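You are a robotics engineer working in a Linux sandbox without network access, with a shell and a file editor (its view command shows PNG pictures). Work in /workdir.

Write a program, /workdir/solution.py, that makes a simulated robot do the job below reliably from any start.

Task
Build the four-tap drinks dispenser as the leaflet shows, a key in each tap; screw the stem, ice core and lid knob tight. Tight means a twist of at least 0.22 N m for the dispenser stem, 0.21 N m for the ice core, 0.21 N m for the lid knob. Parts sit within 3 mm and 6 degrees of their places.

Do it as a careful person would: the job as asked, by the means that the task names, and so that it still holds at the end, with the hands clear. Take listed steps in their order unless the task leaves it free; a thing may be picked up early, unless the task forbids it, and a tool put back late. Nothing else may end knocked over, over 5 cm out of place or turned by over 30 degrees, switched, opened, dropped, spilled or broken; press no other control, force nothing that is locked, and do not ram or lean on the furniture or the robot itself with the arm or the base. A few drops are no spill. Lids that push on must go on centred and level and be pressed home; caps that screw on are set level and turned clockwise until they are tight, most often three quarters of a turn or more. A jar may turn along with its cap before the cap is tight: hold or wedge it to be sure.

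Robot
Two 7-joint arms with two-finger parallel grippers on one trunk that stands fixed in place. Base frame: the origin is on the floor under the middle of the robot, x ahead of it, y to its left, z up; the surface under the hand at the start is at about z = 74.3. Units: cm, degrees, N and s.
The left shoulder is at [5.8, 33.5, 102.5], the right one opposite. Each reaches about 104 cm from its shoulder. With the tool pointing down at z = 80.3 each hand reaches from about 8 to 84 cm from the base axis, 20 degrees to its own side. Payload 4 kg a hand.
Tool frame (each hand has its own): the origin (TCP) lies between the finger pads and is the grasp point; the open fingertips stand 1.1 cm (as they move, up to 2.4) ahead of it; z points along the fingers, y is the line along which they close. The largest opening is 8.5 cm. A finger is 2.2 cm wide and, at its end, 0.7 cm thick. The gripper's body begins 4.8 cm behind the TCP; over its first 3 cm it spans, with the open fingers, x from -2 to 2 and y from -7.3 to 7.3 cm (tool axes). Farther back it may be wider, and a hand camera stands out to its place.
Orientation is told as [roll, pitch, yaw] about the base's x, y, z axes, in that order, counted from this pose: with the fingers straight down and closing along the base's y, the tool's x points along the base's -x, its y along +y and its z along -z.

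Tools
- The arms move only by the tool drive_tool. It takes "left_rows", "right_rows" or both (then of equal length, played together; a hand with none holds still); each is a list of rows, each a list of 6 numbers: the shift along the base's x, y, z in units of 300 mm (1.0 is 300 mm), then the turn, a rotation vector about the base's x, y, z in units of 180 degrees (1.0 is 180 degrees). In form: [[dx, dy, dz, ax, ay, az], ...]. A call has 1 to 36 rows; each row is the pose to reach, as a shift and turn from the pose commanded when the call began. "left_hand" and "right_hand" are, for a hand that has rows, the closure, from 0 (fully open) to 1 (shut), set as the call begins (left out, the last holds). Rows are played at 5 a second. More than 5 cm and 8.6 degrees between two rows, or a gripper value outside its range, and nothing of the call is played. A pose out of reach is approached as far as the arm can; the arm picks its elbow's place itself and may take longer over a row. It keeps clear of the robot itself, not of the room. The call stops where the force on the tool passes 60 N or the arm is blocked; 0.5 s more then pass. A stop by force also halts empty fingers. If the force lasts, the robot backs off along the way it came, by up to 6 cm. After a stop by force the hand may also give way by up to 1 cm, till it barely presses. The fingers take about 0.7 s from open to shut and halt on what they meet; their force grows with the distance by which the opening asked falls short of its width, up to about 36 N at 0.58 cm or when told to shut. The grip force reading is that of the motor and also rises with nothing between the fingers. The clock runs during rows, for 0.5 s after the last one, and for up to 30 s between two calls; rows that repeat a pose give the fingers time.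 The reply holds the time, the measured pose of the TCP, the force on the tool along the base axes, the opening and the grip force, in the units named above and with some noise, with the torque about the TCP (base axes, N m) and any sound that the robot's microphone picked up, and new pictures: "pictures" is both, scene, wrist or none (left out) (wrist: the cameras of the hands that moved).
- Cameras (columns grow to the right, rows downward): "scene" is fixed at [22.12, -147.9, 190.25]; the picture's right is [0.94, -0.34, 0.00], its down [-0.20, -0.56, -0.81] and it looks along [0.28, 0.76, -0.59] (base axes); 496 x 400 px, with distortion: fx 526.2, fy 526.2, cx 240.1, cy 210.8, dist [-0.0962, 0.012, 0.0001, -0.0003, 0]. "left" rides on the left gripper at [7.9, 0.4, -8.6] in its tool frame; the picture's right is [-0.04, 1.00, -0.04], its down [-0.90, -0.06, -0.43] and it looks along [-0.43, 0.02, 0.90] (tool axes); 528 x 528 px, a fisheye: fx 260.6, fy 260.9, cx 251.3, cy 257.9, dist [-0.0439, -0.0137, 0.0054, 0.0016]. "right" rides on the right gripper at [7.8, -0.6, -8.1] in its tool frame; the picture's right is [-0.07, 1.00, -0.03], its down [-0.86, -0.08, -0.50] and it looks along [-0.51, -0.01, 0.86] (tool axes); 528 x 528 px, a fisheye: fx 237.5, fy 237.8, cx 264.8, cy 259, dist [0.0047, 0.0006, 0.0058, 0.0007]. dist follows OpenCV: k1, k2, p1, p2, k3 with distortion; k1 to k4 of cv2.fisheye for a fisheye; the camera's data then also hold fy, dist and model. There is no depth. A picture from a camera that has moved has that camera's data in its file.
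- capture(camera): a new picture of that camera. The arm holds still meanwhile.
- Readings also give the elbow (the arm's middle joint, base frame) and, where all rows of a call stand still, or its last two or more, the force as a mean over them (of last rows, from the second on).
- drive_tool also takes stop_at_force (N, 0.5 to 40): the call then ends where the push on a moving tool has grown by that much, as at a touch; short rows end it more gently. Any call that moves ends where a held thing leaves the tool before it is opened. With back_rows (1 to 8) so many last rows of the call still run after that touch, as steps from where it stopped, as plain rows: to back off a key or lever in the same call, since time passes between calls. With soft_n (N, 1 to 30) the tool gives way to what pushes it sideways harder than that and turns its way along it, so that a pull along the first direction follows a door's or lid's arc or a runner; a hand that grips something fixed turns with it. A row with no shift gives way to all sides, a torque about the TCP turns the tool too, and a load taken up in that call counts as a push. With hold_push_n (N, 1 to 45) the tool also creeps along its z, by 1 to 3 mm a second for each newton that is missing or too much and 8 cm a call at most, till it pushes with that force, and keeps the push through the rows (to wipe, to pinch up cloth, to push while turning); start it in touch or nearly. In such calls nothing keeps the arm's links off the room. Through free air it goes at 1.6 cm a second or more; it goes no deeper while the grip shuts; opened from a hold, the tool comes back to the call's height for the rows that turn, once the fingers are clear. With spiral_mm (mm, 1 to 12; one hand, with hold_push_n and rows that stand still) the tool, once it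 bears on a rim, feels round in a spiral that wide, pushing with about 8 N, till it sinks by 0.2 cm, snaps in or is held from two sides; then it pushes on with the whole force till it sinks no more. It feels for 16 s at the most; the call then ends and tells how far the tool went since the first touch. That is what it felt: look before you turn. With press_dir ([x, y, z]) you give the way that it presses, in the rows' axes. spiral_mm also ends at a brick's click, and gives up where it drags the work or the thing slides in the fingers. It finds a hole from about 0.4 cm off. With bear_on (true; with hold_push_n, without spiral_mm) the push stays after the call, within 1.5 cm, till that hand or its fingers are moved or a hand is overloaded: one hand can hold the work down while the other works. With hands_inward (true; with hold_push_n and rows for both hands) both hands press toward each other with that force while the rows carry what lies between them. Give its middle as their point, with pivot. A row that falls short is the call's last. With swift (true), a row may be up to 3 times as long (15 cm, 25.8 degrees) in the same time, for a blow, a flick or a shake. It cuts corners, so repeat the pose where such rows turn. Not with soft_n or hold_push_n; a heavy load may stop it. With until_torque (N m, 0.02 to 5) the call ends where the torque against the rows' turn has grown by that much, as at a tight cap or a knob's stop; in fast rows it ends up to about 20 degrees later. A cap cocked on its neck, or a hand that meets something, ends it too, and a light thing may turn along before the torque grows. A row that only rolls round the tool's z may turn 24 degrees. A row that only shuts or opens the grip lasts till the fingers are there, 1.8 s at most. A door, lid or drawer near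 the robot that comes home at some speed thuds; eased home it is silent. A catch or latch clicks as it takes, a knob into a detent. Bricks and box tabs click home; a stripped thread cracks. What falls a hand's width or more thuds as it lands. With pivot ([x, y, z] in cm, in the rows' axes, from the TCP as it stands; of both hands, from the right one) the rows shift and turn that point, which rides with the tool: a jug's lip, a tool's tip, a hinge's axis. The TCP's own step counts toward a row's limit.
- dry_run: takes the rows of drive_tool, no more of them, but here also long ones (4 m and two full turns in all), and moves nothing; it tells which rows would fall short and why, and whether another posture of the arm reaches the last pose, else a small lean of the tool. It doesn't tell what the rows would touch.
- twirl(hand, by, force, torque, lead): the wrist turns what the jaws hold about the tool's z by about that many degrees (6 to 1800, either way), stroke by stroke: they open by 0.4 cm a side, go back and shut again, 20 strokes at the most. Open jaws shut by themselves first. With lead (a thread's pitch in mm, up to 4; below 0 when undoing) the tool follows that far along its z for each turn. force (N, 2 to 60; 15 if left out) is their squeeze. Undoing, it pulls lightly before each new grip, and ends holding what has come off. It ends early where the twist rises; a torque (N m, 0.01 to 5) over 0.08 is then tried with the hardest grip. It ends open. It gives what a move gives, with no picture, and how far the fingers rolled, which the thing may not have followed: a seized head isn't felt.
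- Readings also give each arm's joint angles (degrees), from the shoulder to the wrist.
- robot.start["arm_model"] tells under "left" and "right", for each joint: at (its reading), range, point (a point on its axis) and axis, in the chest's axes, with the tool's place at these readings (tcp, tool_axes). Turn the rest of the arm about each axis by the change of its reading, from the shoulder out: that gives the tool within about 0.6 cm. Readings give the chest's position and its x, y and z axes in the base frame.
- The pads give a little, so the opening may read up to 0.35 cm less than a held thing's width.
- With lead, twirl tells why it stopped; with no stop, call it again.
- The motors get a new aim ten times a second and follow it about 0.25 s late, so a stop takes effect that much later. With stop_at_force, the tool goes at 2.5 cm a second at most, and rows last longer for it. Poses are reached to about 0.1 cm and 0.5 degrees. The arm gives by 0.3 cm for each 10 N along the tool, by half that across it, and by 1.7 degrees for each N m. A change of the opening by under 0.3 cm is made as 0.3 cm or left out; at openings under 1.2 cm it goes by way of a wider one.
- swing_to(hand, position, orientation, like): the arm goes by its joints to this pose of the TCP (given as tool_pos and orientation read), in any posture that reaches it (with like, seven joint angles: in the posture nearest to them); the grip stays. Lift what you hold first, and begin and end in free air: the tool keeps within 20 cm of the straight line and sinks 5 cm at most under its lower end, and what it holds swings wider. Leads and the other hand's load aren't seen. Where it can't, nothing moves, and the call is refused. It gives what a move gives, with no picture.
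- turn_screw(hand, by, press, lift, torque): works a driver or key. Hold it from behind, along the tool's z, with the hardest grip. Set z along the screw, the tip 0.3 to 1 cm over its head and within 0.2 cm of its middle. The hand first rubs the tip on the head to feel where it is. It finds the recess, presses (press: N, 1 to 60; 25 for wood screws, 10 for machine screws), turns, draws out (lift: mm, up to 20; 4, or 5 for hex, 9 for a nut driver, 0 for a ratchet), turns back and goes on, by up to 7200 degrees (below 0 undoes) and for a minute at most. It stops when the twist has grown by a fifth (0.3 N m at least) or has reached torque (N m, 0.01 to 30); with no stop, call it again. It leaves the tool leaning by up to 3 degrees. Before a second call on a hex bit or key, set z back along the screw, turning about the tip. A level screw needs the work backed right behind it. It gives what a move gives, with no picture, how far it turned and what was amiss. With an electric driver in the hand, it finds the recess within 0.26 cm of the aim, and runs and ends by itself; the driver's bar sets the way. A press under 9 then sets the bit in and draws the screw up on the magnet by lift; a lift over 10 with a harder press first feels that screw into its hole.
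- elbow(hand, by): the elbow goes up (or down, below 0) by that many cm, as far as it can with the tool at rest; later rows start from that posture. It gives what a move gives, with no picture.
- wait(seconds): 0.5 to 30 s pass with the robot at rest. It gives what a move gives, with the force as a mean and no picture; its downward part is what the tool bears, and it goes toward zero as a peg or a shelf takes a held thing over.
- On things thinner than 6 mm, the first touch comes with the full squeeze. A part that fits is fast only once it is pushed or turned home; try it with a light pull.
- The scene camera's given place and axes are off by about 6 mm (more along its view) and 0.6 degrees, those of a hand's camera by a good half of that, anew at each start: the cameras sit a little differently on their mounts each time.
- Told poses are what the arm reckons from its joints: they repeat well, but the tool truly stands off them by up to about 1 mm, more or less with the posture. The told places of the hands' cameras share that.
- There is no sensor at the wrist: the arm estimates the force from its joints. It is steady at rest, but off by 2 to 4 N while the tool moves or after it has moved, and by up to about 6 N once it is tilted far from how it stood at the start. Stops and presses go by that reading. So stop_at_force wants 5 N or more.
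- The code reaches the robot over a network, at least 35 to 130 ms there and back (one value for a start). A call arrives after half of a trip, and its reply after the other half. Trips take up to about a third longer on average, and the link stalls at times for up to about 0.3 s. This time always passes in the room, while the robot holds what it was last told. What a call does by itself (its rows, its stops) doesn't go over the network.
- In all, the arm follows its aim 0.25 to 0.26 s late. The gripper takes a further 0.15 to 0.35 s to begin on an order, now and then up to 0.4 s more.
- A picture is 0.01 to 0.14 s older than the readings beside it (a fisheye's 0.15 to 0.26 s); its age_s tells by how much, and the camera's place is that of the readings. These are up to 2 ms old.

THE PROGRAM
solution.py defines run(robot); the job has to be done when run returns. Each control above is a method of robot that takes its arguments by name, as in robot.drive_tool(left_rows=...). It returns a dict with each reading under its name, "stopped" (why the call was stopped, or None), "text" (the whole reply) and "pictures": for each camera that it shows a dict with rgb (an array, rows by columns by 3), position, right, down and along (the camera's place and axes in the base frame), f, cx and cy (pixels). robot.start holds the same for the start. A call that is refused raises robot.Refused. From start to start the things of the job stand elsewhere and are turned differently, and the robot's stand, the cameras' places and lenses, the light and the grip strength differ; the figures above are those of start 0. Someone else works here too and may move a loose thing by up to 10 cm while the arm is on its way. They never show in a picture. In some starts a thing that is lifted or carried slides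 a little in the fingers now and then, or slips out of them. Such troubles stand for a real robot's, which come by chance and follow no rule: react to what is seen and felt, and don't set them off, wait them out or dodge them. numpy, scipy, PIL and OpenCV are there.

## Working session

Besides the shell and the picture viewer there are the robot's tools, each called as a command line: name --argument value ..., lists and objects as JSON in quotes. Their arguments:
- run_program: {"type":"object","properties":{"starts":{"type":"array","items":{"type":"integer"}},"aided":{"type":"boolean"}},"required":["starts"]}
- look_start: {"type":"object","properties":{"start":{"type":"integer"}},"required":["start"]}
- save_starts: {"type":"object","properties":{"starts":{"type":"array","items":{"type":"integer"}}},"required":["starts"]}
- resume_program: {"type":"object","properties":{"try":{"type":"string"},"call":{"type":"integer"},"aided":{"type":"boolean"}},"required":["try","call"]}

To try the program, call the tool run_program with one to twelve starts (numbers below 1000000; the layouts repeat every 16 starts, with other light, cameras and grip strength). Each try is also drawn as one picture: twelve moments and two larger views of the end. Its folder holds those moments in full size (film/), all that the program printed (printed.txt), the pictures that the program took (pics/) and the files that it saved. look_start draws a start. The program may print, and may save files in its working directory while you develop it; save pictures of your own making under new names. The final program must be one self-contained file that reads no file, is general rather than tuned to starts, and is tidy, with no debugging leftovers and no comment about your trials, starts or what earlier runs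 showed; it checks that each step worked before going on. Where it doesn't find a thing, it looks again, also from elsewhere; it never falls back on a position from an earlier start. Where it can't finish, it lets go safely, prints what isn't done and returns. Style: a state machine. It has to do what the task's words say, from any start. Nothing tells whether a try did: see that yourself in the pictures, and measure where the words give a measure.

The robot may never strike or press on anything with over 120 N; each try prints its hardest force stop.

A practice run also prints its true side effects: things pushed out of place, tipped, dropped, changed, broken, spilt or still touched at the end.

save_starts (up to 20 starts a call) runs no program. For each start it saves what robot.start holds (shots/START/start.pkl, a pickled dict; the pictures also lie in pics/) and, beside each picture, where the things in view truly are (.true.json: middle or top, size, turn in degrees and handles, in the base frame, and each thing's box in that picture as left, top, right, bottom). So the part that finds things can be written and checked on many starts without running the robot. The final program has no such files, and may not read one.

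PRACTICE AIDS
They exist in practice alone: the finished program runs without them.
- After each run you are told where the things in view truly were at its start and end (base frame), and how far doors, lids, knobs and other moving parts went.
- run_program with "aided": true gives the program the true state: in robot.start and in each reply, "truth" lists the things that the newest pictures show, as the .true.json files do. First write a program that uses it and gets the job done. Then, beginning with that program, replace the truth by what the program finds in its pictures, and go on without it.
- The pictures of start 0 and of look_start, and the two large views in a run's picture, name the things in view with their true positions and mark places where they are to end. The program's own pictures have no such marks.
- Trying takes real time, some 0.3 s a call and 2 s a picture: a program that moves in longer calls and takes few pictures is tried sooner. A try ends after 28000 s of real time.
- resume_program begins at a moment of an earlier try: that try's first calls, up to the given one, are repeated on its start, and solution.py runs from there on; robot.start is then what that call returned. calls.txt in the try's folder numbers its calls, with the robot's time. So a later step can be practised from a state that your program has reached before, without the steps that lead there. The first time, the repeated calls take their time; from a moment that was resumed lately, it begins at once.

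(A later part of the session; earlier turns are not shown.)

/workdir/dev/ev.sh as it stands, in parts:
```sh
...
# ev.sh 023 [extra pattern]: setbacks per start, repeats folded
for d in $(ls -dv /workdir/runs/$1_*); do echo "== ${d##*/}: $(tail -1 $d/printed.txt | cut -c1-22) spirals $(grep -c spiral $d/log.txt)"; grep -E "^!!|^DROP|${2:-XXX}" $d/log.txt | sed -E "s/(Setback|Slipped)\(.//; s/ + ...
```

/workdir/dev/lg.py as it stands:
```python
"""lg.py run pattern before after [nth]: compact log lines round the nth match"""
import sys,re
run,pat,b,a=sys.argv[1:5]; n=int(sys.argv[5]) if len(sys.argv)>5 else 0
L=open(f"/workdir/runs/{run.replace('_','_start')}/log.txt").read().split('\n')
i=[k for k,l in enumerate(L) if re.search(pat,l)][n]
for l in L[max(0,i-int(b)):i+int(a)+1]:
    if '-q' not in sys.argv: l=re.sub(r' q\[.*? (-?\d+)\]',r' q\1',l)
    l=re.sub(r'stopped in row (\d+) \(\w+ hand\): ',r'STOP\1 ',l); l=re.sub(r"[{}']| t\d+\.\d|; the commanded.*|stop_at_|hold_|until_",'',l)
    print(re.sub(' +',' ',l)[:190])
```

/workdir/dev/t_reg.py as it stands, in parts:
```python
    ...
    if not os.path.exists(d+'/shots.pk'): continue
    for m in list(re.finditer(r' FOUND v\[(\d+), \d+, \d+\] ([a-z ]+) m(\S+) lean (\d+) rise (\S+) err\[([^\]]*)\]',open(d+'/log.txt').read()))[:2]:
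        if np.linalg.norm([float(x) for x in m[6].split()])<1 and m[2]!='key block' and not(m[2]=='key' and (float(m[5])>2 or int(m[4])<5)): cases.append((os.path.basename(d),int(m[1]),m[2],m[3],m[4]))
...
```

```bash
cd /workdir/dev; cat src/70_plan.py
```

```text
# ---------------------------------------------------------------- the leaflet

@dataclass(frozen=True)
class Part:
    """How a kind of part is held and where it goes, at the nominal size."""
    kind: str
    seat: float          # its bottom over the table once it is in place
    entry: float         # its bottom over the table where it can first catch on the way down
    support: str         # the built part by which it is aimed
    width: float         # what the fingers close on
    tips: float          # how far over its bottom the fingertips stay
    tilt: float = 45.0   # how far the hand may be tilted as it sets the part in
    rim: float = 0.0     # the radius at which it is pinched by its wall
    waist: tuple = ()    # when it lies: how far along it is taken, and its width there
    twist: float = 0.0   # N m to which it is screwed
    proof: float = 9.0   # by how many degrees the hand is wound up to prove that twist
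    weight: float = 3.0  # N
    rub: int = 0         # after so many misses it is rubbed round where it catches, till it sinks
    stir: float = 0.0    # the radius at which it is led round as it sinks into a rim
    offers: int = 8      # after so many misses it is put back and taken anew
    slack: float = 0.85  # a touch nearer to its seat than this means that it has gone in
    stop: float = -0.6   # how far over its seat the hand stops at the latest; it drops the rest of the way
    play: tuple = (0, 0, 1.3, 0, 15, 0)   # how it can slide and swing in the fingers


NEVER = 99
LEAFLET = [
    Part("foot", 0.0, 1.0, "", 2.26, 1.75, weight=14.8, rub=NEVER),
    Part("drip pan", 1.55, 5.4, "foot", 0.45, 0.38, tilt=38, rim=8.15, rub=NEVER, play=(0, 0, 0, 8, 8, 8)),
    Part("drip grid", 1.85, 5.4, "foot", 3.6, 1.3),
    Part("stem", 4.07, 5.4, "foot", 3.39, 5.7, tilt=0, waist=(4.1, 3.0), twist=0.22),
    Part("tap ring", 9.6, 13.85, "stem", 4.82, 1.8),
    *[Part("key", 11.5, 13.2, "tap ring", 0.75, 2.15, tilt=30, waist=(2.85, 2.44), rub=NEVER, slack=1.35,
           play=(0,) * 6)] * 4,
    Part("seal", 13.2, 15.65, "tap ring", 4.52, 0.03, tilt=20, rub=4, slack=0.7, stop=0.3),
    Part("globe", 13.7, 15.65, "stem", 0.69, 5.6, tilt=50, rim=4.6, rub=NEVER, play=(0, 0, 1.3, 0, 8, 8)),
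    Part("ice core", 14.2, 15.65, "stem", 3.03, 6.2, tilt=0, waist=(5.0, 3.0), twist=0.21, proof=6.0),
    Part("strainer", 14.2, 26.1, "ice core", 4.11, 0.45, tilt=0, rub=NEVER, slack=6.35, stop=4.9),
    Part("lid", 21.23, 26.1, "ice core", 2.64, 2.55, rub=NEVER, stir=0.27, offers=4, slack=0.22),
    Part("knob", 24.97, 26.1, "ice core", 3.0, 1.0, tilt=0, waist=(2.15, 3.0), twist=0.21),
]
PARTS = {part.kind: part for part in LEAFLET}


# ---------------------------------------------------------------- planning

TILTS = (0, 10, 20, 30, 38, 45, 50)
SIDE_GRIPS = [(1.2, 0), (0.4, 0), (0.4, 25), (0.4, -25)]   # how far past a lying part's axis, and how far round it
END_GRIP_TILTS = (-20, -10, 0, 45)                         # for a key that has to go in beside the globe
LOW_TILTS = (-60, -50, -40, -30, -10, 15, 40, 50, 60)      # for a key that lies in a tight spot
BACK_OFF = 3.5                                             # how far the hand first draws back from under the taps
OPENING, NARROW_OPENING, NUDGE_GAP = 1.8, 0.8, 0.7
UNWORKABLE = 1000.0


@dataclass
class Transfer:
    """One arm's carrying of one part, to its seat or to a spot on the table."""
    arm: Arm
    thing: Thing
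    width: float
    opening: float            # how much wider than the part the fingers come down
    grip: np.ndarray          # the tool's pose in the part's frame
    to_seat: bool
    cost: float
    goal: np.ndarray = None   # the part's pose when it is set down
    drawn: bool = False       # it is slid along the table

    @property
    def works(self):
        return self.cost < UNWORKABLE


def cheapest(moves):
    return min(moves, key=lambda move: move.cost)


def lies(thing):
    return bool(PARTS[thing.kind].waist) and lean(thing.pose) > 45


def pinch(point, width, yaw, tilt, across):
    """The tool's pose with its fingertips down at a point's level, and the point so far off their middle."""
    rise = (1.1 - abs(across)) * abs(math.sin(math.radians(tilt)))
    return frame(point + rise * UP, tool_axes(yaw, tilt)) @ frame([across, 0, -fingertip(width)])


def grips(thing, most_tilt):
    """The ways to hold a thing: its width there, an array of like tool poses in its frame, and a cost."""
    part, size, folds = PARTS[thing.kind], thing.size, thing.shape.folds
    if lies(thing):
        point, width = thing.point(part.waist[0] * UP), part.waist[1] * size
        for (depth, roll), tilt, side in product(SIDE_GRIPS[:1 if folds else None], range(-50, 51, 10), (90, -90)):
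            tips = point - min(depth, point[2] - thing.floor - 0.1) * UP
            pose = pinch(tips, width, bearing(thing.pose[:3, 0]) + side, tilt, np.clip(tilt / 40, -1.1, 1.1))
            pose = turned(pose, roll * thing.pose[:3, 2], point)
            yield width, np.linalg.inv(thing.pose) @ pose[None], (depth < 1) * (4 + abs(tilt) / 5)
        return
    tilts = {sign * tilt for tilt in TILTS for sign in (1, -1 if lean(thing.pose) > 4 else 1) if tilt <= most_tilt}
    for tilt, side in product(sorted(tilts), (1, -1) if part.rim else (0,)):
        grip = pinch(size * np.array([0, side * part.rim, part.tips]), size * part.width, 45 * (folds == 4), tilt,
                     0 if part.rim else np.clip(tilt / 45, -0.55, 0.55))
        yield size * part.width, yawed(grip, 360 / (folds or 24), np.zeros(3)), 0
    for tilt in END_GRIP_TILTS if thing.kind == "key" else ():
        width = size * part.waist[1]
        yield width, yawed(pinch(size * part.tips * UP, width, 90, tilt, 0.55), 180, np.zeros(3)), 40


def low_grips(key):
    """The ways to fish a lying key out of a tight spot: by its blade or from end to end, and also askew."""
    spans = [(*PARTS["key"].waist, 90), (key.shape.height / 2, key.shape.height, 0)]
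    for (along, width, yaw), skew, tilt, side in product(spans, range(-30, 31, 15), LOW_TILTS, (0, 180)):
        tips, width = np.r_[key.point(along * UP)[:2], key.floor + 0.1], width * key.size
        pose = pinch(tips, width, bearing(key.pose[:3, 0]) + yaw + skew + side, tilt, np.clip(tilt / 40, -1.1, 1.1))
        yield width, np.linalg.inv(key.pose) @ pose[None], (90 - yaw) / 20 + abs(skew) / 3


def excess(value, start, scale):
    """A cost that is 0 up to start, and 1 at a distance of scale beyond it."""
    return np.maximum((value - start) / scale, 0) ** 2


def strain(arm, poses, lift, weight, balls, pillars, floor):
    """What it costs the arm to stand at each of the poses, over a floor, and to rise from there."""
    burden = arm.burden(poses, weight)
    lowest = (poses[:, 2, :3] @ balls[:, :3].T + poses[:, 2, 3:] - balls[:, 3] - 0.8 * (balls[:, 2] < -4)).min(1)
    cost = excess(burden, EASY_BURDEN, 1.5) + 1.5 * (1 + poses[:, 2, 2])
    cost += UNWORKABLE * ((burden > FULL_BURDEN) | (lowest < floor - 0.1) | (poses[:, 2, 2] > -0.42))
    for rise in (lift, 0):
        reach, forearm, bend, roll = arm.posture(frame(rise * UP) @ poses)
        cost += excess(reach, 66, 4) + excess(reach, 42, -6) + excess(bend, 35, -15) + excess(bend, 95, 12)
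        cost += 0.3 * (roll / 100) ** 2 + excess(np.abs(roll), 115, 20)
        cost += UNWORKABLE * ((reach > FULL_REACH) | (bend < 12) | (bend > 110) | (np.abs(roll) > ROLL_LIMIT))
    pillars = pillars - [0, 0, 0, 2] * (pillars[:, 3:] < floor + 0.3)
    for n in np.nonzero(cost < UNWORKABLE)[0]:
        limb = [np.r_[-WRIST_BACK * UP - k * forearm[n] @ poses[n, :3, :3], 5.0] for k in (7, 14, 21)]
        room = clearance(poses[n:n + 1], np.vstack([balls, limb]), pillars)[0]
        cost[n] += excess(room, 1.6, -0.7) + UNWORKABLE * (room < 0.2)
    return cost


def stooping(poses, balls, roof):
    """What it costs the hand to stand at each of the poses under some things, and to draw back from there."""
    flip = frame(rotation=turn([180, 0, 0]))
    hanging = np.vstack([thing.moved(flip @ thing.pose).pillars() for thing in roof])
    room = np.minimum(*[clearance(flip @ poses @ frame(-back * UP), balls, hanging) for back in (0, BACK_OFF)])
    return excess(room, 1.6, -0.5) + UNWORKABLE * (room < 0.3)


class Planner:
    """Chooses the building site, and for each part an arm, a grip and, if need be, a stop on the way."""

    def __init__(self, scene, arms):
        self.scene, self.arms, self.site = scene, arms, None
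        self.failed = []   # tool poses at which a grasp has come to nothing

    def seats(self, kind):
        """Where the next part of this kind may go."""
        scene, support = self.scene, self.scene.named(PARTS[kind].support)
        if kind == "key":
            return [seat for seat in scene.key_seats if all(apart(seat, thing.pose) > 2 for thing in scene.built)]
        return [frame([*(support.at if support else self.site)[:2], scene.table.z + PARTS[kind].seat * scene.size])]

    def goals(self, kind):
        """An array of the seats, each turned in every way that is allowed."""
        return np.vstack([yawed(seat, 180 if kind == "key" else 15) for seat in self.seats(kind)])

    def seated(self, thing):
        """Whether a part sits in its seat."""
        return (lean(thing.pose) < (2.5 if thing.kind == "lid" else 4)
                and any(np.linalg.norm(thing.at - seat[:3, 3]) < 0.4 for seat in self.seats(thing.kind)))

    def transfer(self, thing, goals=None, to_seat=False, without=()):
        """The cheapest way to carry a thing in one go to one of some goals. Without goals, only to take hold of it."""
        scene, part, moves = self.scene, PARTS[thing.kind], []
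        under = [other for other in scene.built if to_seat and LEAFLET.index(PARTS[other.kind]) <= LEAFLET.index(part)]
        beside, roof = scene.pillars([thing, *without, *under]), scene.roof(thing)
        around = beside if to_seat and apart(thing.pose, goals[0]) < 1 else scene.pillars([thing, *without, *roof])
        lift = max([5.0] + [other.top[2] + 1 - goals[0, 2, 3] for other in under])
        weight = 0 if goals is None else part.weight * scene.size ** 3
        fished = thing.kind == "key" and lies(thing) and (goals is None or lean(goals[0]) > 45)
        ways = low_grips(thing) if fished else grips(thing, part.tilt if to_seat else TILTS[-1])
        for arm, opening, (width, holds, extra) in product(self.arms, (OPENING, NARROW_OPENING), ways):
            balls, starts = hand_balls(round(width + opening, 1)), thing.pose @ holds
            costs = strain(arm, starts, 5.0, weight, balls, around, thing.floor) + extra + 5 * (OPENING - opening)
            if roof and costs.min() < UNWORKABLE:
                costs += stooping(starts, balls, roof)
            for pose in self.failed:
                costs += 4 * (np.linalg.norm((starts - pose) * [1, 1, 1, 0.2], axis=(1, 2)) < 1)
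            move = Transfer(arm, thing, width, opening, holds[costs.argmin()], to_seat, costs.min())
            if goals is not None and move.works:
                costs = strain(arm, goals @ move.grip, lift, weight, balls, beside, scene.table.z)
                costs += np.abs(arm.posture(goals @ move.grip)[3] - arm.posture(thing.pose @ move.grip)[3]) / 150
                move.goal, move.cost = goals[costs.argmin()], move.cost + costs.min()
            moves.append(move)
        return cheapest(moves)

    def key_moves(self):
        """The moves of the cheapest way to share out the waiting keys among the empty taps."""
        seats = self.seats("key")
        moves = [[self.transfer(key, yawed(seat, 180), True) for seat in seats] for key in self.scene.waiting("key")]
        sharings = [[row[n] for row, n in zip(moves, order)] for order in permutations(range(len(seats)), len(moves))]
        return min(sharings, key=lambda sharing: sum(move.cost for move in sharing))

    def to_seat(self, thing):
        """The cheapest way to a part's seat; for the tap ring, with what the keys will cost then."""
        if thing.kind != "tap ring":
            return self.transfer(thing, self.goals(thing.kind), True)
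        seat = self.seats(thing.kind)[0]
        moves = [self.transfer(thing, yawed(turned(seat, UP * yaw), 90), True) for yaw in range(0, 90, 15)]
        for move in moves:
            if move.works:
                later = Planner(self.scene.with_built(thing, move.goal), self.arms)
                move.cost += sum(min(key.cost, 60) for key in later.key_moves()) / 4
        return cheapest(moves)

    def overreach(self, arm, kind, points, height, tilt):
        """Roughly, the wrist's distance beyond easy reach with a part's bottom at a height over the points."""
        part = PARTS[kind]
        sine, cosine = math.sin(math.radians(tilt)), math.cos(math.radians(tilt))
        length = WRIST_BACK + fingertip(part.width)
        gain = length * sine * (0.7 if SHAPES[kind].folds else 1)
        level = np.linalg.norm(points[..., :2] - arm.shoulder[:2], axis=-1) - gain
        rise = self.scene.table.z + (height + part.tips) * self.scene.size + length * cosine - arm.shoulder[2]
        return np.hypot(level, rise) - EASY_REACH

    def best_site(self):
        """The spot to build on: within reach for every step, and with few parts to clear out of the way."""
        scene, foot = self.scene, self.scene.named("foot")
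        spots = np.vstack([foot.at, level_grid((42, -62), (76, 62), 1.0, scene.table.z).reshape(-1, 3)])
        cost = 0.01 * np.linalg.norm(spots - foot.at, axis=1) + 0.5 * (np.arange(len(spots)) > 0)
        cost += excess(scene.table.margin(spots), 9.5, -2) ** 2 + excess(room_at(spots, scene.leaflet), 16, -2)
        for thing in scene.fixtures + [thing for thing in scene.loose if thing is not foot]:
            room = room_at(spots, thing.pillars()) / scene.size
            if thing.kind in ("key block", "seal rest", "key"):
                cost += excess(room, {"key block": 10.2, "seal rest": 8.8, "key": 13.5}[thing.kind], -1.3) ** 2
            else:
                cost += np.minimum(excess(room, self.room_needed(thing) + 2, -2), 1.2)
        top = 0
        for part in dict.fromkeys(LEAFLET):
            thing, ways = scene.named(part.kind), []
            for arm in self.arms:
                relay = thing is not None and self.overreach(arm, part.kind, thing.at, 5, part.tilt) > 1.5
                beyond = self.overreach(arm, part.kind, spots, top + 1, part.tilt) + TAP_RADIUS * (part.kind == "key")
                ways.append(excess(beyond, -1, 3) ** 2 + relay * (UNWORKABLE if part.kind == "key" else 1.2))
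            cost += np.min(ways, axis=0)
            top = max(top, part.seat + SHAPES[part.kind].height)
        return spots[cost.argmin()]

    @staticmethod
    def room_needed(thing):
        """How far from the dispenser's axis a waiting part has to keep."""
        return {"drip pan": 7.7, "drip grid": 9.4, "stem": 9.6, "seal": 9.6}.get(thing.kind, 10.4)

    def in_the_way(self, thing):
        """Whether a waiting part stands too near the site, or has fallen over or onto something."""
        return thing.kind != "key" and (
            room_at(self.site, thing.pillars()) < self.room_needed(thing) * thing.size or lean(thing.pose) > 4
            or (thing.floor > self.scene.table.z + 0.3 and thing.kind != "seal"))

    def set_aside(self, thing, onward=False, lying=False):
        """Stand a thing on a free spot, or lay it there crosswise to the arm.

        With onward, the spot is one from which it can then be taken to its seat.
        """
        scene, site, part = self.scene, self.site, PARTS[thing.kind]
        model = thing.moved(frame(rotation=turn([thing.shape.leans[0] if lying else 0, 0, 0])))
        spots = level_grid((42, -70), (86, 70), 1.5, scene.table.z).reshape(-1, 3)
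        arm = min(self.arms, key=lambda arm: np.linalg.norm(site - arm.shoulder))
        distance = np.linalg.norm(spots - thing.at, axis=1)
        room, margin = room_at(spots, scene.pillars([thing])), scene.table.margin(spots)
        cost = 0.03 * distance + excess(distance, 6, -2) + excess(margin, model.radius + 5, -2)
        cost += excess(room, max(model.radius + 3, 8), -2.5) ** 2
        cost += excess(np.linalg.norm(spots - site, axis=1), 15 + model.radius, -2)
        cost += excess(self.overreach(arm, part.kind, spots, 5, 0 if lying else part.tilt / 2), -3, 3)
        cost += UNWORKABLE * ((np.minimum(room, margin) < model.radius + 1) | (not self.transfer(thing).works))
        moves = []
        while cost.min() < UNWORKABLE and len(moves) < 25 and not any(move.cost < 5 + len(moves) for move in moves):
            spot = spots[cost.argmin()]
            goals = yawed(model.resting(spot).pose, 15, spot)
            move = self.transfer(thing, goals[np.abs(goals[:, :3, 2] @ heading(bearing(spot - arm.shoulder))) < 0.4])
            if (onward or thing.kind == "key") and move.works:
                later = self.transfer(thing.moved(move.goal), self.goals(thing.kind), True, [thing]).cost
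                move.cost += later if onward else min(later, 50)
            move.cost += cost.min()
            moves.append(move)
            cost[np.linalg.norm(spots - spot, axis=1) < 6] = UNWORKABLE
        if moves and cheapest(moves).works:
            return cheapest(moves)
        return self.set_aside(thing, lying=True) if lies(thing) and not lying else None

    def neighbours(self, thing):
        """The parts near a thing that can be set aside."""
        return [other for other in self.scene.loose
                if other is not thing and other.kind != "key" and apart(other.pose, thing.pose) < 22]

    def unblock(self, thing, seats=None):
        """Carry off a neighbour that keeps the hand from a thing, or from a grip that suits one of some seats."""
        def works(*without):
            return self.transfer(thing, seats, seats is not None, without).works

        others = self.neighbours(thing)
        if works() or not works(*others):
            return None
        others.sort(key=lambda other: (not works(other), apart(other.pose, thing.pose)))
        return next(filter(None, map(self.set_aside, others)), None)

    def draw_nearer(self, thing):
        """Slide a thing toward the shoulder that cannot lift it from so far, or first clear its way."""
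        move, radius = self.transfer(thing), thing.radius + 0.8
        if not move.works:
            return None
        inward, pillars = bearing(move.arm.shoulder - thing.at), self.scene.pillars([thing])
        way = max((thing.at + np.outer([1.5, 3], heading(inward + angle)) for angle in (0, -25, 25, -50, 50)),
                  key=lambda points: min(room_at(points, pillars).min(), radius))
        if room_at(way, pillars).min() >= radius:
            return replace(move, goal=frame(way[-1], thing.pose[:3, :3]), drawn=True)
        others = [other for other in self.neighbours(thing) if room_at(way, other.pillars()).min() < radius]
        return next(filter(None, map(self.set_aside, others)), None)

    def next_key(self):
        """The next move that brings a key nearer to a tap."""
        moves = self.key_moves()
        move = min(moves, key=lambda move: (not move.works, np.linalg.norm((move.thing.at - self.site)[:2])))
        if lies(move.thing) and self.scene.roof(move.thing):
            return self.set_aside(move.thing, lying=True) or self.unblock(move.thing)
        if move.works:
            return move
        return self.unblock(move.thing, self.goals("key")) or self.set_aside(move.thing, onward=True)

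    def nudges(self, askew):
        """For each askew key within reach: an arm, and the poses through which the sides of its fingers square it.

        They first brush past the blade's outer end, then press on its face, and draw back.
        """
        nudges, scene = [], self.scene
        for key, seat in askew:
            face, inward = key.moved(seat).point([0, -0.33, 2.75]), seat[:3, 1]
            poses = np.array([turned(pinch(face, NUDGE_GAP, bearing(-side * inward), side * tilt, -1.1 * side),
                                     slant * inward, face)
                              for side, tilt, slant in product((1, -1), (-3, *TILTS), range(-24, 25, 8))])
            costs = np.array([strain(arm, poses, 5.0, 0, hand_balls(NUDGE_GAP), scene.pillars([key]), scene.table.z)
                              for arm in self.arms])
            if costs.min() < UNWORKABLE:
                arm, pose = self.arms[costs.min(1).argmin()], poses[costs.min(0).argmin()]
                aside = math.copysign(2.0, np.prod(key.pose[:3, 0] @ seat[:3, :2]))
                steps = [(aside, -0.55), (0, -0.55), (0, 0.2), (0, -1.0)]
                nudges.append((arm, [shifted(pose, seat[:3, :2] @ step) for step in steps]))
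        return nudges

    def advance(self, kind):
        """The next move that brings a waiting part of this kind nearer to its seat."""
        scene = self.scene
        if scene.built or self.site is None:
            self.site = scene.built[0].at if scene.built else self.best_site()
        for thing in sorted(scene.loose, key=lambda thing: -thing.top[2]):
            if thing.kind != kind and self.in_the_way(thing) and (move := self.set_aside(thing) or self.unblock(thing)):
                return move
        if kind == "key":
            return self.next_key()
        thing = scene.waiting(kind)[0]
        if lean(thing.pose) < 4 and (move := self.to_seat(thing)).works:
            return move
        move = self.set_aside(thing, onward=True) or self.unblock(thing)
        return self.draw_nearer(thing) if move is None and kind == "foot" else move
```

View /workdir/runs/055_start80/film.png

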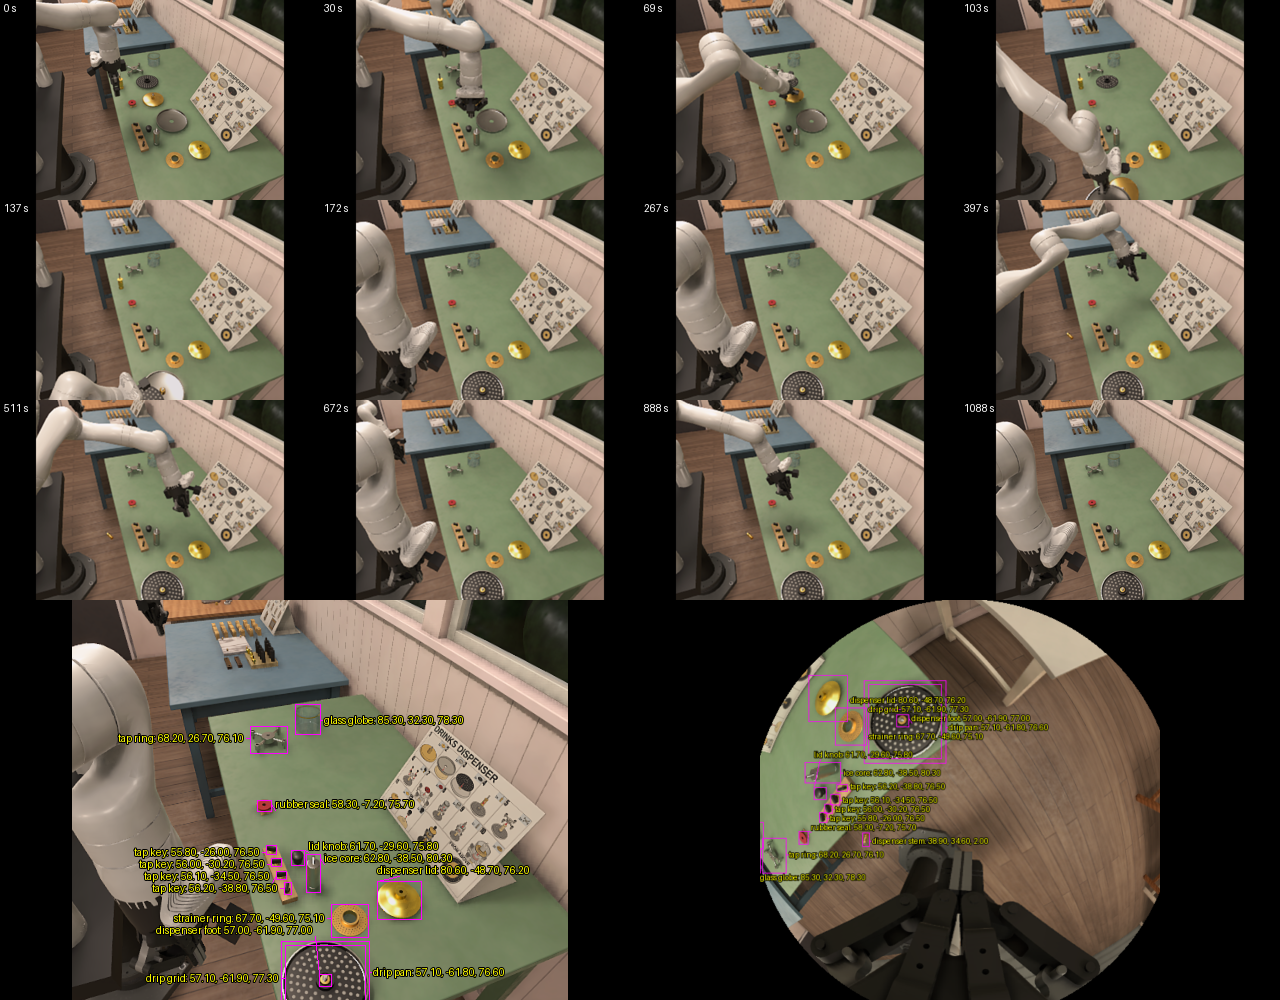

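```bash
cd /workdir/dev; cat v.py; python v.py 055_80:31,32,33,34,35,36; python t_jolt.py 055 | tail -16
```

```text
"""v.py run:n,n,... [run:n..] [-z]: pictures of a run (with -z zoomed on the part with its overlay)"""
from lab import *
ims=[]; Z='-z' in sys.argv
for a in sys.argv[1:]:
    if ':' not in a: continue
    run,ns=a.split(':'); S=pk(run.replace('_','_start'))
    for n in map(int,ns.split(',')):
        s=S[n]; im=overlay(pv(s),mine(s),400,pad=30) if Z and mine(s) else s['picture']['rgb'].copy()
        cv2.putText(im,f"{run}:{n} {s['state']} {s['kind']}",(4,14),0,.45,(255,255,0)); ims.append(im)
show(ims,min(4,len(ims)))
055 81 [0, 0, -1, 0] 
055 82 [0, 0, 1, 0] 
055 83 [0, 1, 0, 1] 
055 84 [0, -1, 1, -1] 
055 85 [0, 0, 0, 0] 
055 86 [0, 0, -1, -1] 
055 87 [0, 0, 0, 0] 
055 88 [1, 1, 1, 1] 
055 89 [1, 1, 1, 1] 
055 90 [1, 0, 1, 1] 
055 91 [-11, 6, -10, 16] 
```

View /workdir/pics/m.png

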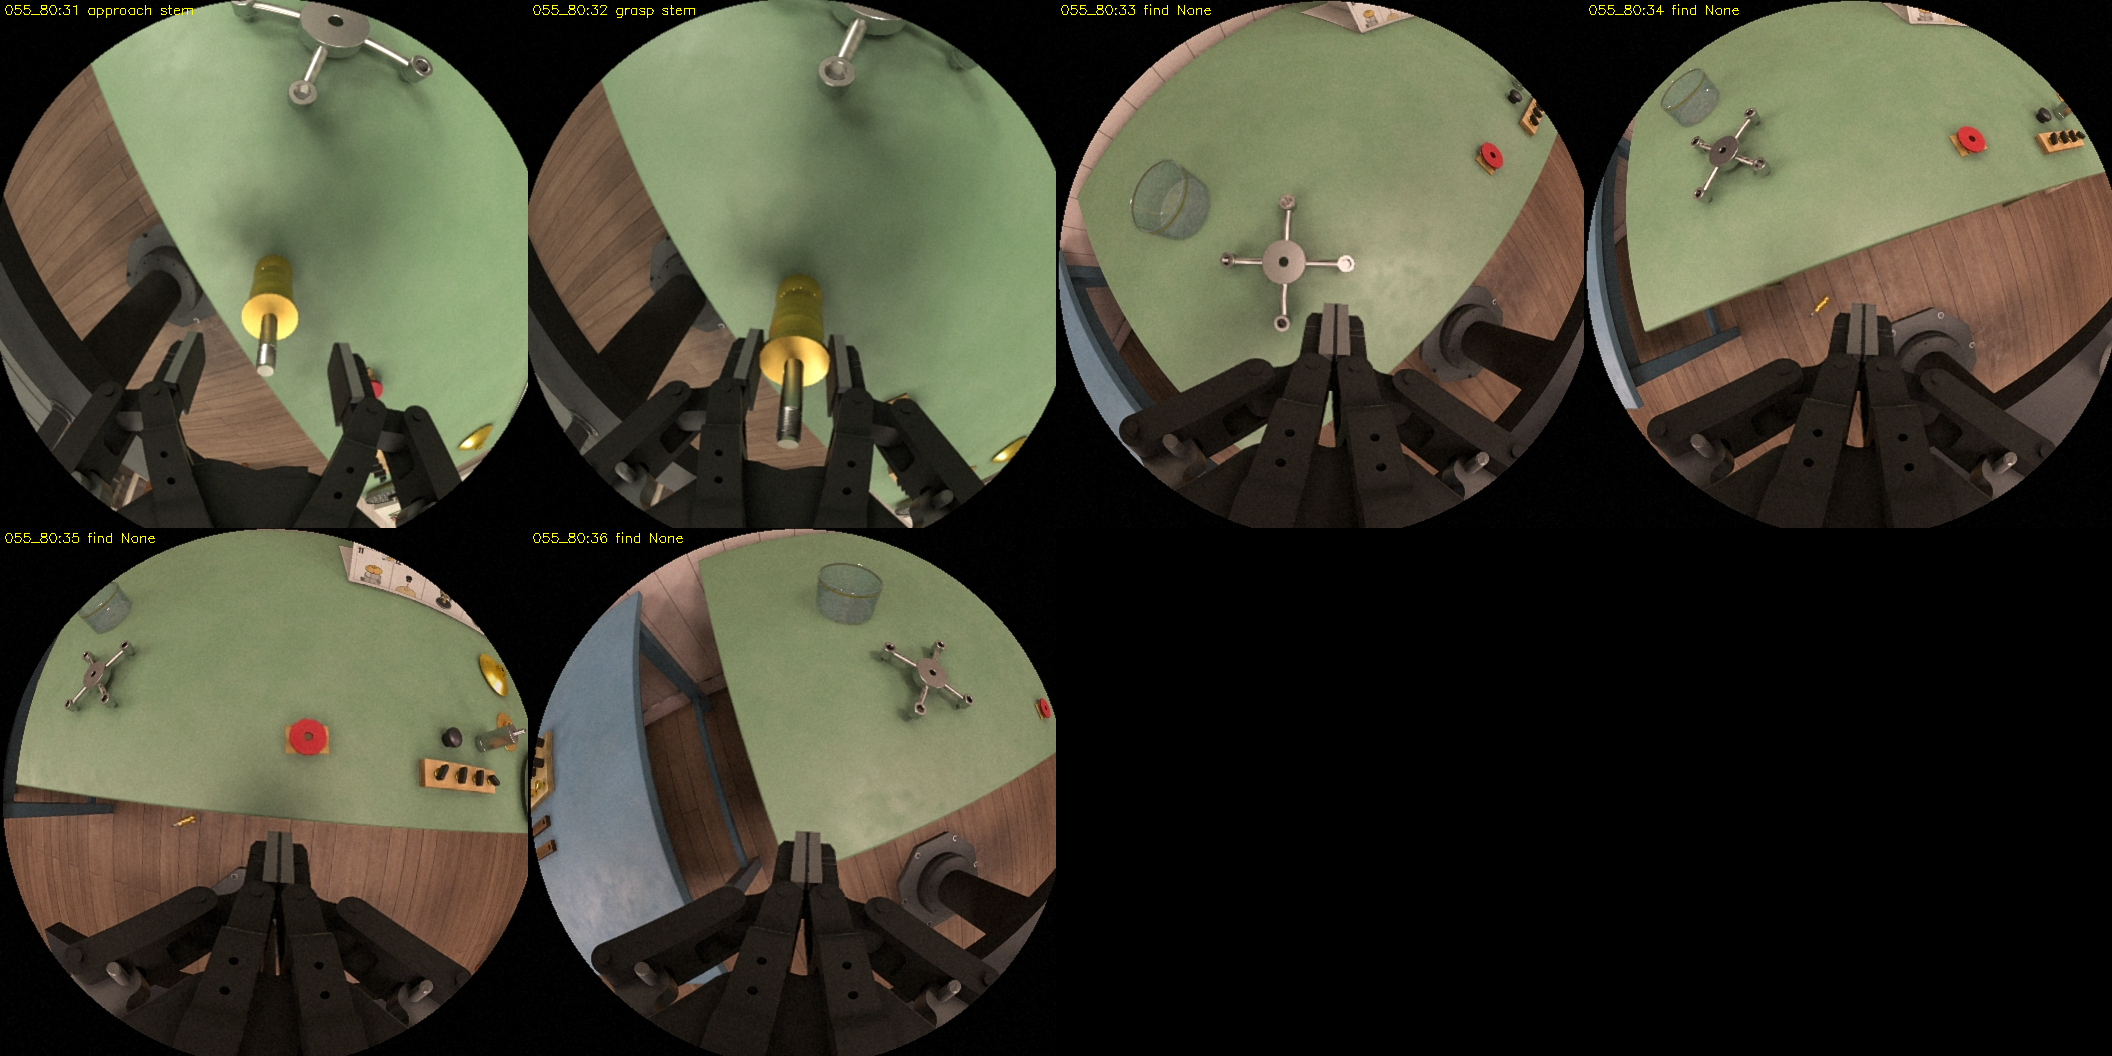

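```bash
cd /workdir/runs; grep -H -E "slipped out|no longer in the fingers" */printed.txt | sed -E 's#/printed.txt##' | awk -F: '{print $1": "$2}' | sed -E 's/_start/_/' | awk -F': ' '{a[$2]=a[$2]" "$1} END{for(k in a) print k" ->"a[k]}' | sort | cut -c1-220; cat /workdir/dev/src/60_arms.py
```

```text
drip pan -> 014_6
foot, lift -> 019_3
stem, aim -> 019_3
stem, recover -> 019_2
# ---------------------------------------------------------------- the arms

UPPER_ARM, FOREARM = 42.1, 31.4
EASY_REACH, FULL_REACH = 69.0, 72.0
EASY_BURDEN, FULL_BURDEN = 33.0, 36.2
ROLL_LIMIT = 150.0
ROW_SHIFT, ROW_TURN, ROW_ROLL, ROWS_A_CALL = 4.4, 7.8, 22.0, 36


def yaw_and_tilt(pose):
    """A tool pose's yaw, and the level rotation vector by which it is tilted before that."""
    rotation = pose[:3, :3] @ FINGERS_DOWN
    yaw = math.degrees(math.atan2(rotation[1, 0] - rotation[0, 1], rotation[0, 0] + rotation[1, 1]))
    return yaw, turn_vector(turn(-UP * yaw) @ rotation)


def yaw_between(start, end):
    return abs(wrap(yaw_and_tilt(end)[0] - yaw_and_tilt(start)[0]))


def wrist_of(poses):
    return poses[..., :3, 3] - WRIST_BACK * poses[..., :3, 2]


def between(start, goal, shares, spin=None):
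    """Poses on the way from start to goal: the wrist goes straight and a held part stays upright."""
    (yaw, tilt), (end_yaw, end_tilt) = yaw_and_tilt(start), yaw_and_tilt(goal)
    spin = wrap(end_yaw - yaw) if spin is None else spin
    shares = np.asarray(shares, float)[:, None]
    poses = np.tile(np.eye(4), (len(shares), 1, 1))
    poses[:, :3, :3] = turn(UP * (yaw + spin * shares)) @ turn(tilt + (end_tilt - tilt) * shares) @ FINGERS_DOWN
    poses[:, :3, 3] = wrist_of(start) + (wrist_of(goal) - wrist_of(start)) * shares + WRIST_BACK * poses[:, :3, 2]
    poses[:, 2, 3] = start[2, 3] + (goal[2, 3] - start[2, 3]) * shares[:, 0]
    return poses


def eased(way):
    """Rows' poses that gather speed and lose it again along a way, a function from shares to poses."""
    shares = np.linspace(0, 1, 121)
    probe = way(shares)
    shift = np.linalg.norm(np.diff(probe[:, :3, 3], axis=0), axis=1)
    angle = np.linalg.norm(turn_vector(probe[1:, :3, :3] @ probe[:-1, :3, :3].transpose(0, 2, 1)), axis=1)
    lengths, speeds = np.r_[0, np.cumsum(np.maximum(shift / ROW_SHIFT, angle / ROW_TURN))], []
    while sum(speeds) < lengths[-1] - 0.004:
        count = len(speeds) + 1
        speeds = [min(1.0, 0.22 + 0.39 * min(k, count - 1 - k)) for k in range(count)]
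    return list(way(np.interp(np.cumsum(speeds) * lengths[-1] / sum(speeds), lengths, shares))) if speeds else []


def straight(*poses):
    """Rows' poses from the first of the poses through all the others."""
    return [row for start, goal in zip(poses, poses[1:]) for row in eased(partial(between, start, goal))]


def rolled(pose, angle, step=ROW_ROLL, pitch=0.0):
    """Rows' poses that roll the tool round its z, and follow a thread of some pitch along it."""
    return [pose @ frame(a / 360 * pitch * UP, turn(a * UP))
            for a in np.linspace(0, angle, int(abs(angle) / step) + 2)[1:]]


def helix(pose, radius, depth):
    """Rows' poses that circle round a pose as they sink slowly, and end under it."""
    return [shifted(pose, radius * min(1, n / 4, 35 - n) * heading(60 * n) - depth * n / 35 * UP) for n in range(1, 36)]


def arch(heights):
    """The lowest curve without a dip that lies over all the heights."""
    curve = np.array(heights)
    for i, j in combinations(range(len(heights)), 2):
        curve[i:j + 1] = np.maximum(curve[i:j + 1], np.linspace(heights[i], heights[j], j - i + 1))
    return curve


class Body:
    """The robot, with its latest readings."""

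    def __init__(self, robot):
        self.robot, self.reply = robot, robot.start
        self.arms = [Arm(self, "left"), Arm(self, "right")]

    def call(self, control, **arguments):
        try:
            self.reply = getattr(self.robot, control)(**arguments)
        except self.robot.Refused as refusal:
            raise Setback(f"{control} was refused: {refusal}") from refusal
        return self.reply["stopped"]

    def play(self, paths, pictures="none", **options):
        """Take arms through lists of poses, together. Returns why they stopped early, if they did."""
        count = max(len(path) for path in paths.values())
        paths = {arm: path + [path[-1]] * (count - len(path)) for arm, path in paths.items()}
        for first in range(0, count, ROWS_A_CALL):
            last = min(first + ROWS_A_CALL, count)
            for arm, path in paths.items():
                options[f"{arm.side}_hand"] = arm.closure
                options[f"{arm.side}_rows"] = [arm.row(pose) for pose in path[first:last]]
            stopped = self.call("drive_tool", pictures=pictures if last == count else "none", **options)
            for arm, path in paths.items():
                arm.track(arm.pose if stopped else path[last - 1])
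            if stopped and "left the tool" in stopped:
                raise Slipped("it slipped out of the fingers")
            if stopped:
                return stopped
        return None


class Arm:
    """One arm with its gripper and camera."""

    def __init__(self, body, side):
        self.body, self.side = body, side
        self.outward = 1 if side == "left" else -1
        self.shoulder = np.add(body.reply["chest position"], body.reply["arm_model"][side]["point"][1])
        self.mount = np.zeros(6)
        self.closure = 0.0
        self.aim = self.pose
        self.last_view = None

    def read(self, name):
        return np.array(self.body.reply[f"{self.side}_{name}"], float)

    @property
    def pose(self):
        rotation = Rotation.from_euler("xyz", self.read("orientation"), degrees=True).as_matrix()
        return frame(self.read("tool_pos"), rotation @ FINGERS_DOWN)

    @property
    def gap(self):
        return round(float(np.clip(self.read("finger_gap"), 0, FULL_GAP)), 2)

    @property
    def roll(self):
        """How far the last joint stands from its middle, anticlockwise as seen from above."""
        return -self.outward * self.read("joint angles")[6]

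    @property
    def twisted(self):
        """Whether the shoulder has wound itself toward the end of its range, or the wrist is bent backward."""
        yaw, pitch, *_, bend, _ = self.read("joint angles")
        return abs(yaw) > (110 if pitch > 12 else 50) or bend < -20

    def row(self, pose):
        """A pose as a shift and a turn from the one that the arm was last told."""
        return np.r_[(pose - self.aim)[:3, 3] / 30, turn_vector(pose[:3, :3] @ self.aim[:3, :3].T) / 180].tolist()

    def track(self, told):
        """Keep the aim between the pose told and the one measured, which friction puts a little off."""
        strayed = np.linalg.norm((self.pose - told)[:3, 3]) > 0.15
        self.aim = between(told, self.pose, [1.0 if strayed else 0.5])[0]

    def ask_gap(self, gap):
        self.closure = float(np.clip(1 - gap / FULL_GAP, 0, 1))

    def posture(self, poses):
        """With the elbow up: the wrist's distance, the forearm's direction, and the wrist's bend and roll."""
        span = wrist_of(poses) - self.shoulder
        reach = np.linalg.norm(span, axis=-1)
        cosine = (FOREARM ** 2 + reach ** 2 - UPPER_ARM ** 2) / (2 * FOREARM * reach)
        slope = np.arcsin(span[..., 2] / reach) - np.arccos(np.clip(cosine, -1, 1))
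        forearm = unit(span * [1, 1, 0]) * np.cos(slope)[..., None] + UP * np.sin(slope)[..., None]
        bend = np.degrees(np.arccos(np.clip((forearm * poses[..., :3, 2]).sum(-1), -1, 1)))
        roll = np.degrees(np.arctan2(poses[..., 1, 0], poses[..., 0, 0]) - np.arctan2(span[..., 1], span[..., 0]))
        return reach, forearm, bend, wrap(roll + 12 * self.outward)

    def burden(self, poses, weight):
        """The torque in N m that the shoulder bears with a weight in the hand."""
        wrist = wrist_of(poses)
        joints = (wrist - FOREARM * self.posture(poses)[1], wrist, poses[..., :3, 3])
        levers = [np.linalg.norm((joint - self.shoulder)[..., :2], axis=-1) / 100 for joint in joints]
        return 19.4 * levers[0] + 19.5 * levers[1] + (10.8 + weight) * levers[2]

    def spin_to(self, goal):
        """The change of yaw to the goal that stays within the wrist's range."""
        joints = self.read("joint angles")
        roll = self.roll - self.outward * joints[4] * math.cos(math.radians(joints[5]))
        rough = self.posture(goal)[3] - roll
        return rough + wrap(yaw_and_tilt(goal)[0] - yaw_and_tilt(self.pose)[0] - rough)

    def within_reach(self, poses, reach):
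        """The poses, drawn level toward the shoulder where the wrist would be farther off than this."""
        span, poses = wrist_of(poses) - self.shoulder, poses.copy()
        beyond = np.hypot(span[..., :1], span[..., 1:2]) - np.sqrt(reach ** 2 - span[..., 2:] ** 2)
        poses[..., :2, 3] -= unit(span[..., :2]) * np.maximum(beyond, 0)
        return poses

    def route(self, goal, balls, pillars, margin=2.0):
        """Rows' poses that rise, cross over everything on the way and come straight down on the goal."""
        start, shares = self.aim, np.linspace(0, 1, 41)
        level = partial(between, start, goal, spin=self.spin_to(goal))
        heights = level(shares)[:, 2, 3]

        def across(at):
            poses = level(at)
            poses[:, 2, 3] = np.interp(at, shares, heights)
            return self.within_reach(poses, FULL_REACH + 0.5)

        for _ in range(2):
            heights = arch(heights + np.maximum(lift_needed(across(shares), balls, pillars, margin), 0))
        first, last = across([0, 1])
        return straight(start, first) + eased(across) + straight(last, goal) + [goal]

    def swing(self, pose, joints):
        """Go to a pose by the joints, in the posture nearest to the given one."""
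        orientation = Rotation.from_matrix(pose[:3, :3] @ FINGERS_DOWN).as_euler("xyz", degrees=True)
        self.body.call("swing_to", hand=self.side, position=pose[:3, 3].tolist(), orientation=orientation.tolist(),
                       like=joints)
        self.aim = self.pose

    def follow(self, path, **options):
        return self.body.play({self: path}, **options)

    def stay(self, rows, **options):
        return self.follow([self.aim] * rows, **options)

    def sink(self, depth, aside=0.0, step=0.2):
        """Go down gently, till something is touched."""
        self.follow([shifted(self.aim, aside - z * UP) for z in np.arange(step / 2, depth, step)], stop_at_force=6)

    def view(self):
        """The picture that came with the latest call."""
        self.last_view = View(self.body.reply["pictures"][self.side], self.side, self.pose, self.gap, self.mount)
        return self.last_view

    def go(self, path, **options):
        """Follow a path through free air."""
        if stopped := self.follow(path, **options):
            raise Setback(f"the {self.side} arm was stopped: {stopped}")

    def look(self, path):
        """Follow a path through free air and take a picture at its end."""
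        self.go(path + path[-1:], pictures="wrist")
        return self.view()
```

```bash
cd /workdir/runs; grep -H -E "^!!.*(slipped out|no longer in the fingers)" */log.txt | sed -E 's#/log.txt##; s/_start/_/; s/!! //' | awk -F: '{a[$2]=a[$2]" "$1} END{for(k in a) print k" ->"a[k]}' | sort | cut -c1-200; ls -d */ | wc -l; for d in 043*; do echo $d $(cat $d/printed.txt | cut -c1-70| tr '\n' '|' | cut -c1-250); done
```

```text
aim drip grid -> 055_89
aim drip pan -> 025_8 044_58 055_81
aim foot -> 021_0 027_23 047_74 053_73
aim lid -> 022_3 044_37 044_37 044_37 044_58 055_86
aim seal -> 026_8 027_23 043_56
aim stem -> 019_3
aim strainer -> 022_5 023_9 026_8 027_23 027_31
aim tap ring -> 026_3 026_6 051_73
find stem -> 023_15
grasp lid -> 023_9
lift drip grid -> 027_31
lift drip pan -> 022_0 025_15 026_1 043_59 044_58
lift foot -> 019_3 027_23
lift lid -> 044_58
lift seal -> 026_3
lift stem -> 043_58 047_71 052_73 055_80
lift strainer -> 027_31 055_90
lower drip pan -> 014_6
lower foot -> 025_15
lower seal -> 043_56
recover stem -> 019_2
176
043_start49 The dispenser is built.|
043_start51 The dispenser is built.|
043_start53 The dispenser is built.|
043_start55 The dispenser is built.|
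043_start56 The dispenser is built.|
043_start57 The dispenser is built.|
043_start58 The dispenser is built.|
043_start59 Not done: squaring a key|
043_start61 The dispenser is built.|
043_start63 The dispenser is built.|
```

```bash
cd /workdir/dev; for r in 043_58 047_71 052_73; do echo "== $r"; python lg.py $r '!! lift stem' 3 3 | cut -c1-170; grep -E "FOUND.*stem" /workdir/runs/${r/_/_start}/log.txt | head -2 | cut -c1-150; grep -E "^PLAN stem" /workdir/runs/${r/_/_start}/log.txt | head -3; done
```

```text
== 043_58
 c49 r 3 force: 12 [66.15 0.94 80.96] [0.0 -0.2 -134.8] F[0.0 -1.4 0.0] T[0.18 0.07 -0.07] g5.12/0.1 q15 
 c50 r 6 [66.15 0.97 80.96] [0.2 -0.1 -135.1] F[0.9 -1.1 1.3] T[0.24 0.14 -0.11] g3.33/38.2 q15 
 c51 r 4 [66.2 0.94 84.64] [0.2 -0.1 -135.1] F[-0.6 -2.0 0.4] T[0.36 -0.05 -0.2] g0.0/28.1 q15 STOP4 the held thing left the tool
!! lift stem: Slipped(it slipped out of the fingers)
PRINT stem, lift: it slipped out of the fingers
 c52 r 4 [66.21 0.94 84.56] [0.2 -0.2 -135.1] F[-0.1 -2.0 0.8] T[0.28 -0.06 -0.18] g5.15/0.1 q15 
 c53 r 4 [66.18 0.97 87.59] [0.2 -0.1 -135.1] F[-0.3 -0.9 0.4] T[0.17 0.06 -0.21] g5.15/0.0 q15 
 FOUND v[35, 36, 37] stem m0.63 lean 0 rise 0.0 
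PLAN stem right [66.11  1.04 73.08] -> seat [ 64.02 -17.1   77.07] tilt 0 cost 2.7
PLAN stem right [66.06  0.94 73.08] -> seat [ 64.02 -17.1   77.07] tilt 0 cost 2.6
== 047_71
 c46 r 3 force: 12 [62.46 9.52 82.85] [0.2 10.1 -135.0] F[-0.2 -1.2 0.3] T[0.26 0.2 0.07] g5.21/0.1 q-6 
 c47 r 6 [62.46 9.52 82.89] [0.2 10.1 -135.0] F[-0.4 -1.0 0.1] T[0.26 0.23 0.08] g3.4/34.7 q-6 
 c48 r 4 [62.48 9.56 86.47] [0.3 10.1 -135.0] F[0.6 -2.3 -1.0] T[0.44 0.14 -0.06] g0.92/34.8 q-5 STOP4 the held thing left the tool
!! lift stem: Slipped(it slipped out of the fingers)
PRINT stem, lift: it slipped out of the fingers
 c49 r 4 [62.46 9.58 86.47] [0.3 10.1 -134.9] F[0.1 -2.1 -1.6] T[0.52 0.14 -0.07] g5.24/0.1 q-5 
 c50 r 4 [62.46 9.54 89.62] [0.3 10.2 -134.9] F[-0.2 -0.8 -1.3] T[0.16 0.1 -0.04] g5.24/0.1 q-4 
 FOUND v[34, 35, 36] stem m0.57 lean 0 rise 0.0 err[-0.13 -0.02 -0.08] tilt 0
PLAN stem right [62.51  9.64 74.73] -> spot [ 66.   -11.5   74.73] tilt 10 cost 0.9
PLAN stem right [62.47  9.68 74.73] -> spot [ 66.   -11.5   74.73] tilt 10 cost 0.9
PLAN stem right [ 65.95 -11.54  74.73] -> seat [ 58.07 -61.11  78.79] tilt 0 cost 0.0
== 052_73
 c57 r 3 force: 12 [65.29 -1.09 82.56] [0.2 0.0 -134.7] F[0.0 1.2 -1.6] T[-0.2 -0.01 0.04] g5.35/0.1 q19 
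 c58 r 6 [65.29 -1.1 82.57] [0.2 0.0 -134.8] F[0.3 0.8 -1.3] T[-0.19 0.02 0.03] g3.52/35.9 q19 
 c59 r 4 [65.35 -1.1 86.13] [0.2 0.1 -134.8] F[-0.7 1.4 -2.3] T[-0.1 -0.25 -0.27] g0.96/36.4 q19 STOP4 the held thing left the tool
!! lift stem: Slipped(it slipped out of the fingers)
PRINT stem, lift: it slipped out of the fingers
 c60 r 4 [65.35 -1.1 86.15] [0.2 0.1 -134.8] F[-1.1 1.5 -2.5] T[-0.15 -0.17 -0.26] g5.33/0.1 q19 
 c61 r 4 [65.36 -1.07 89.53] [0.2 0.1 -134.8] F[1.0 1.0 -0.7] T[-0.17 0.12 -0.33] g5.33/0.0 q19 
 FOUND v[38, 39, 40] stem m0.57 lean 0 rise 0.0 err[-0.07  0.04 -0.02] tilt 0
PLAN stem right [65.23 -1.11 74.37] -> seat [ 64.99 -28.98  78.59] tilt 0 cost 1.2
PLAN stem right [65.43 -0.96 74.37] -> seat [ 64.99 -28.98  78.59] tilt 0 cost 1.4
```

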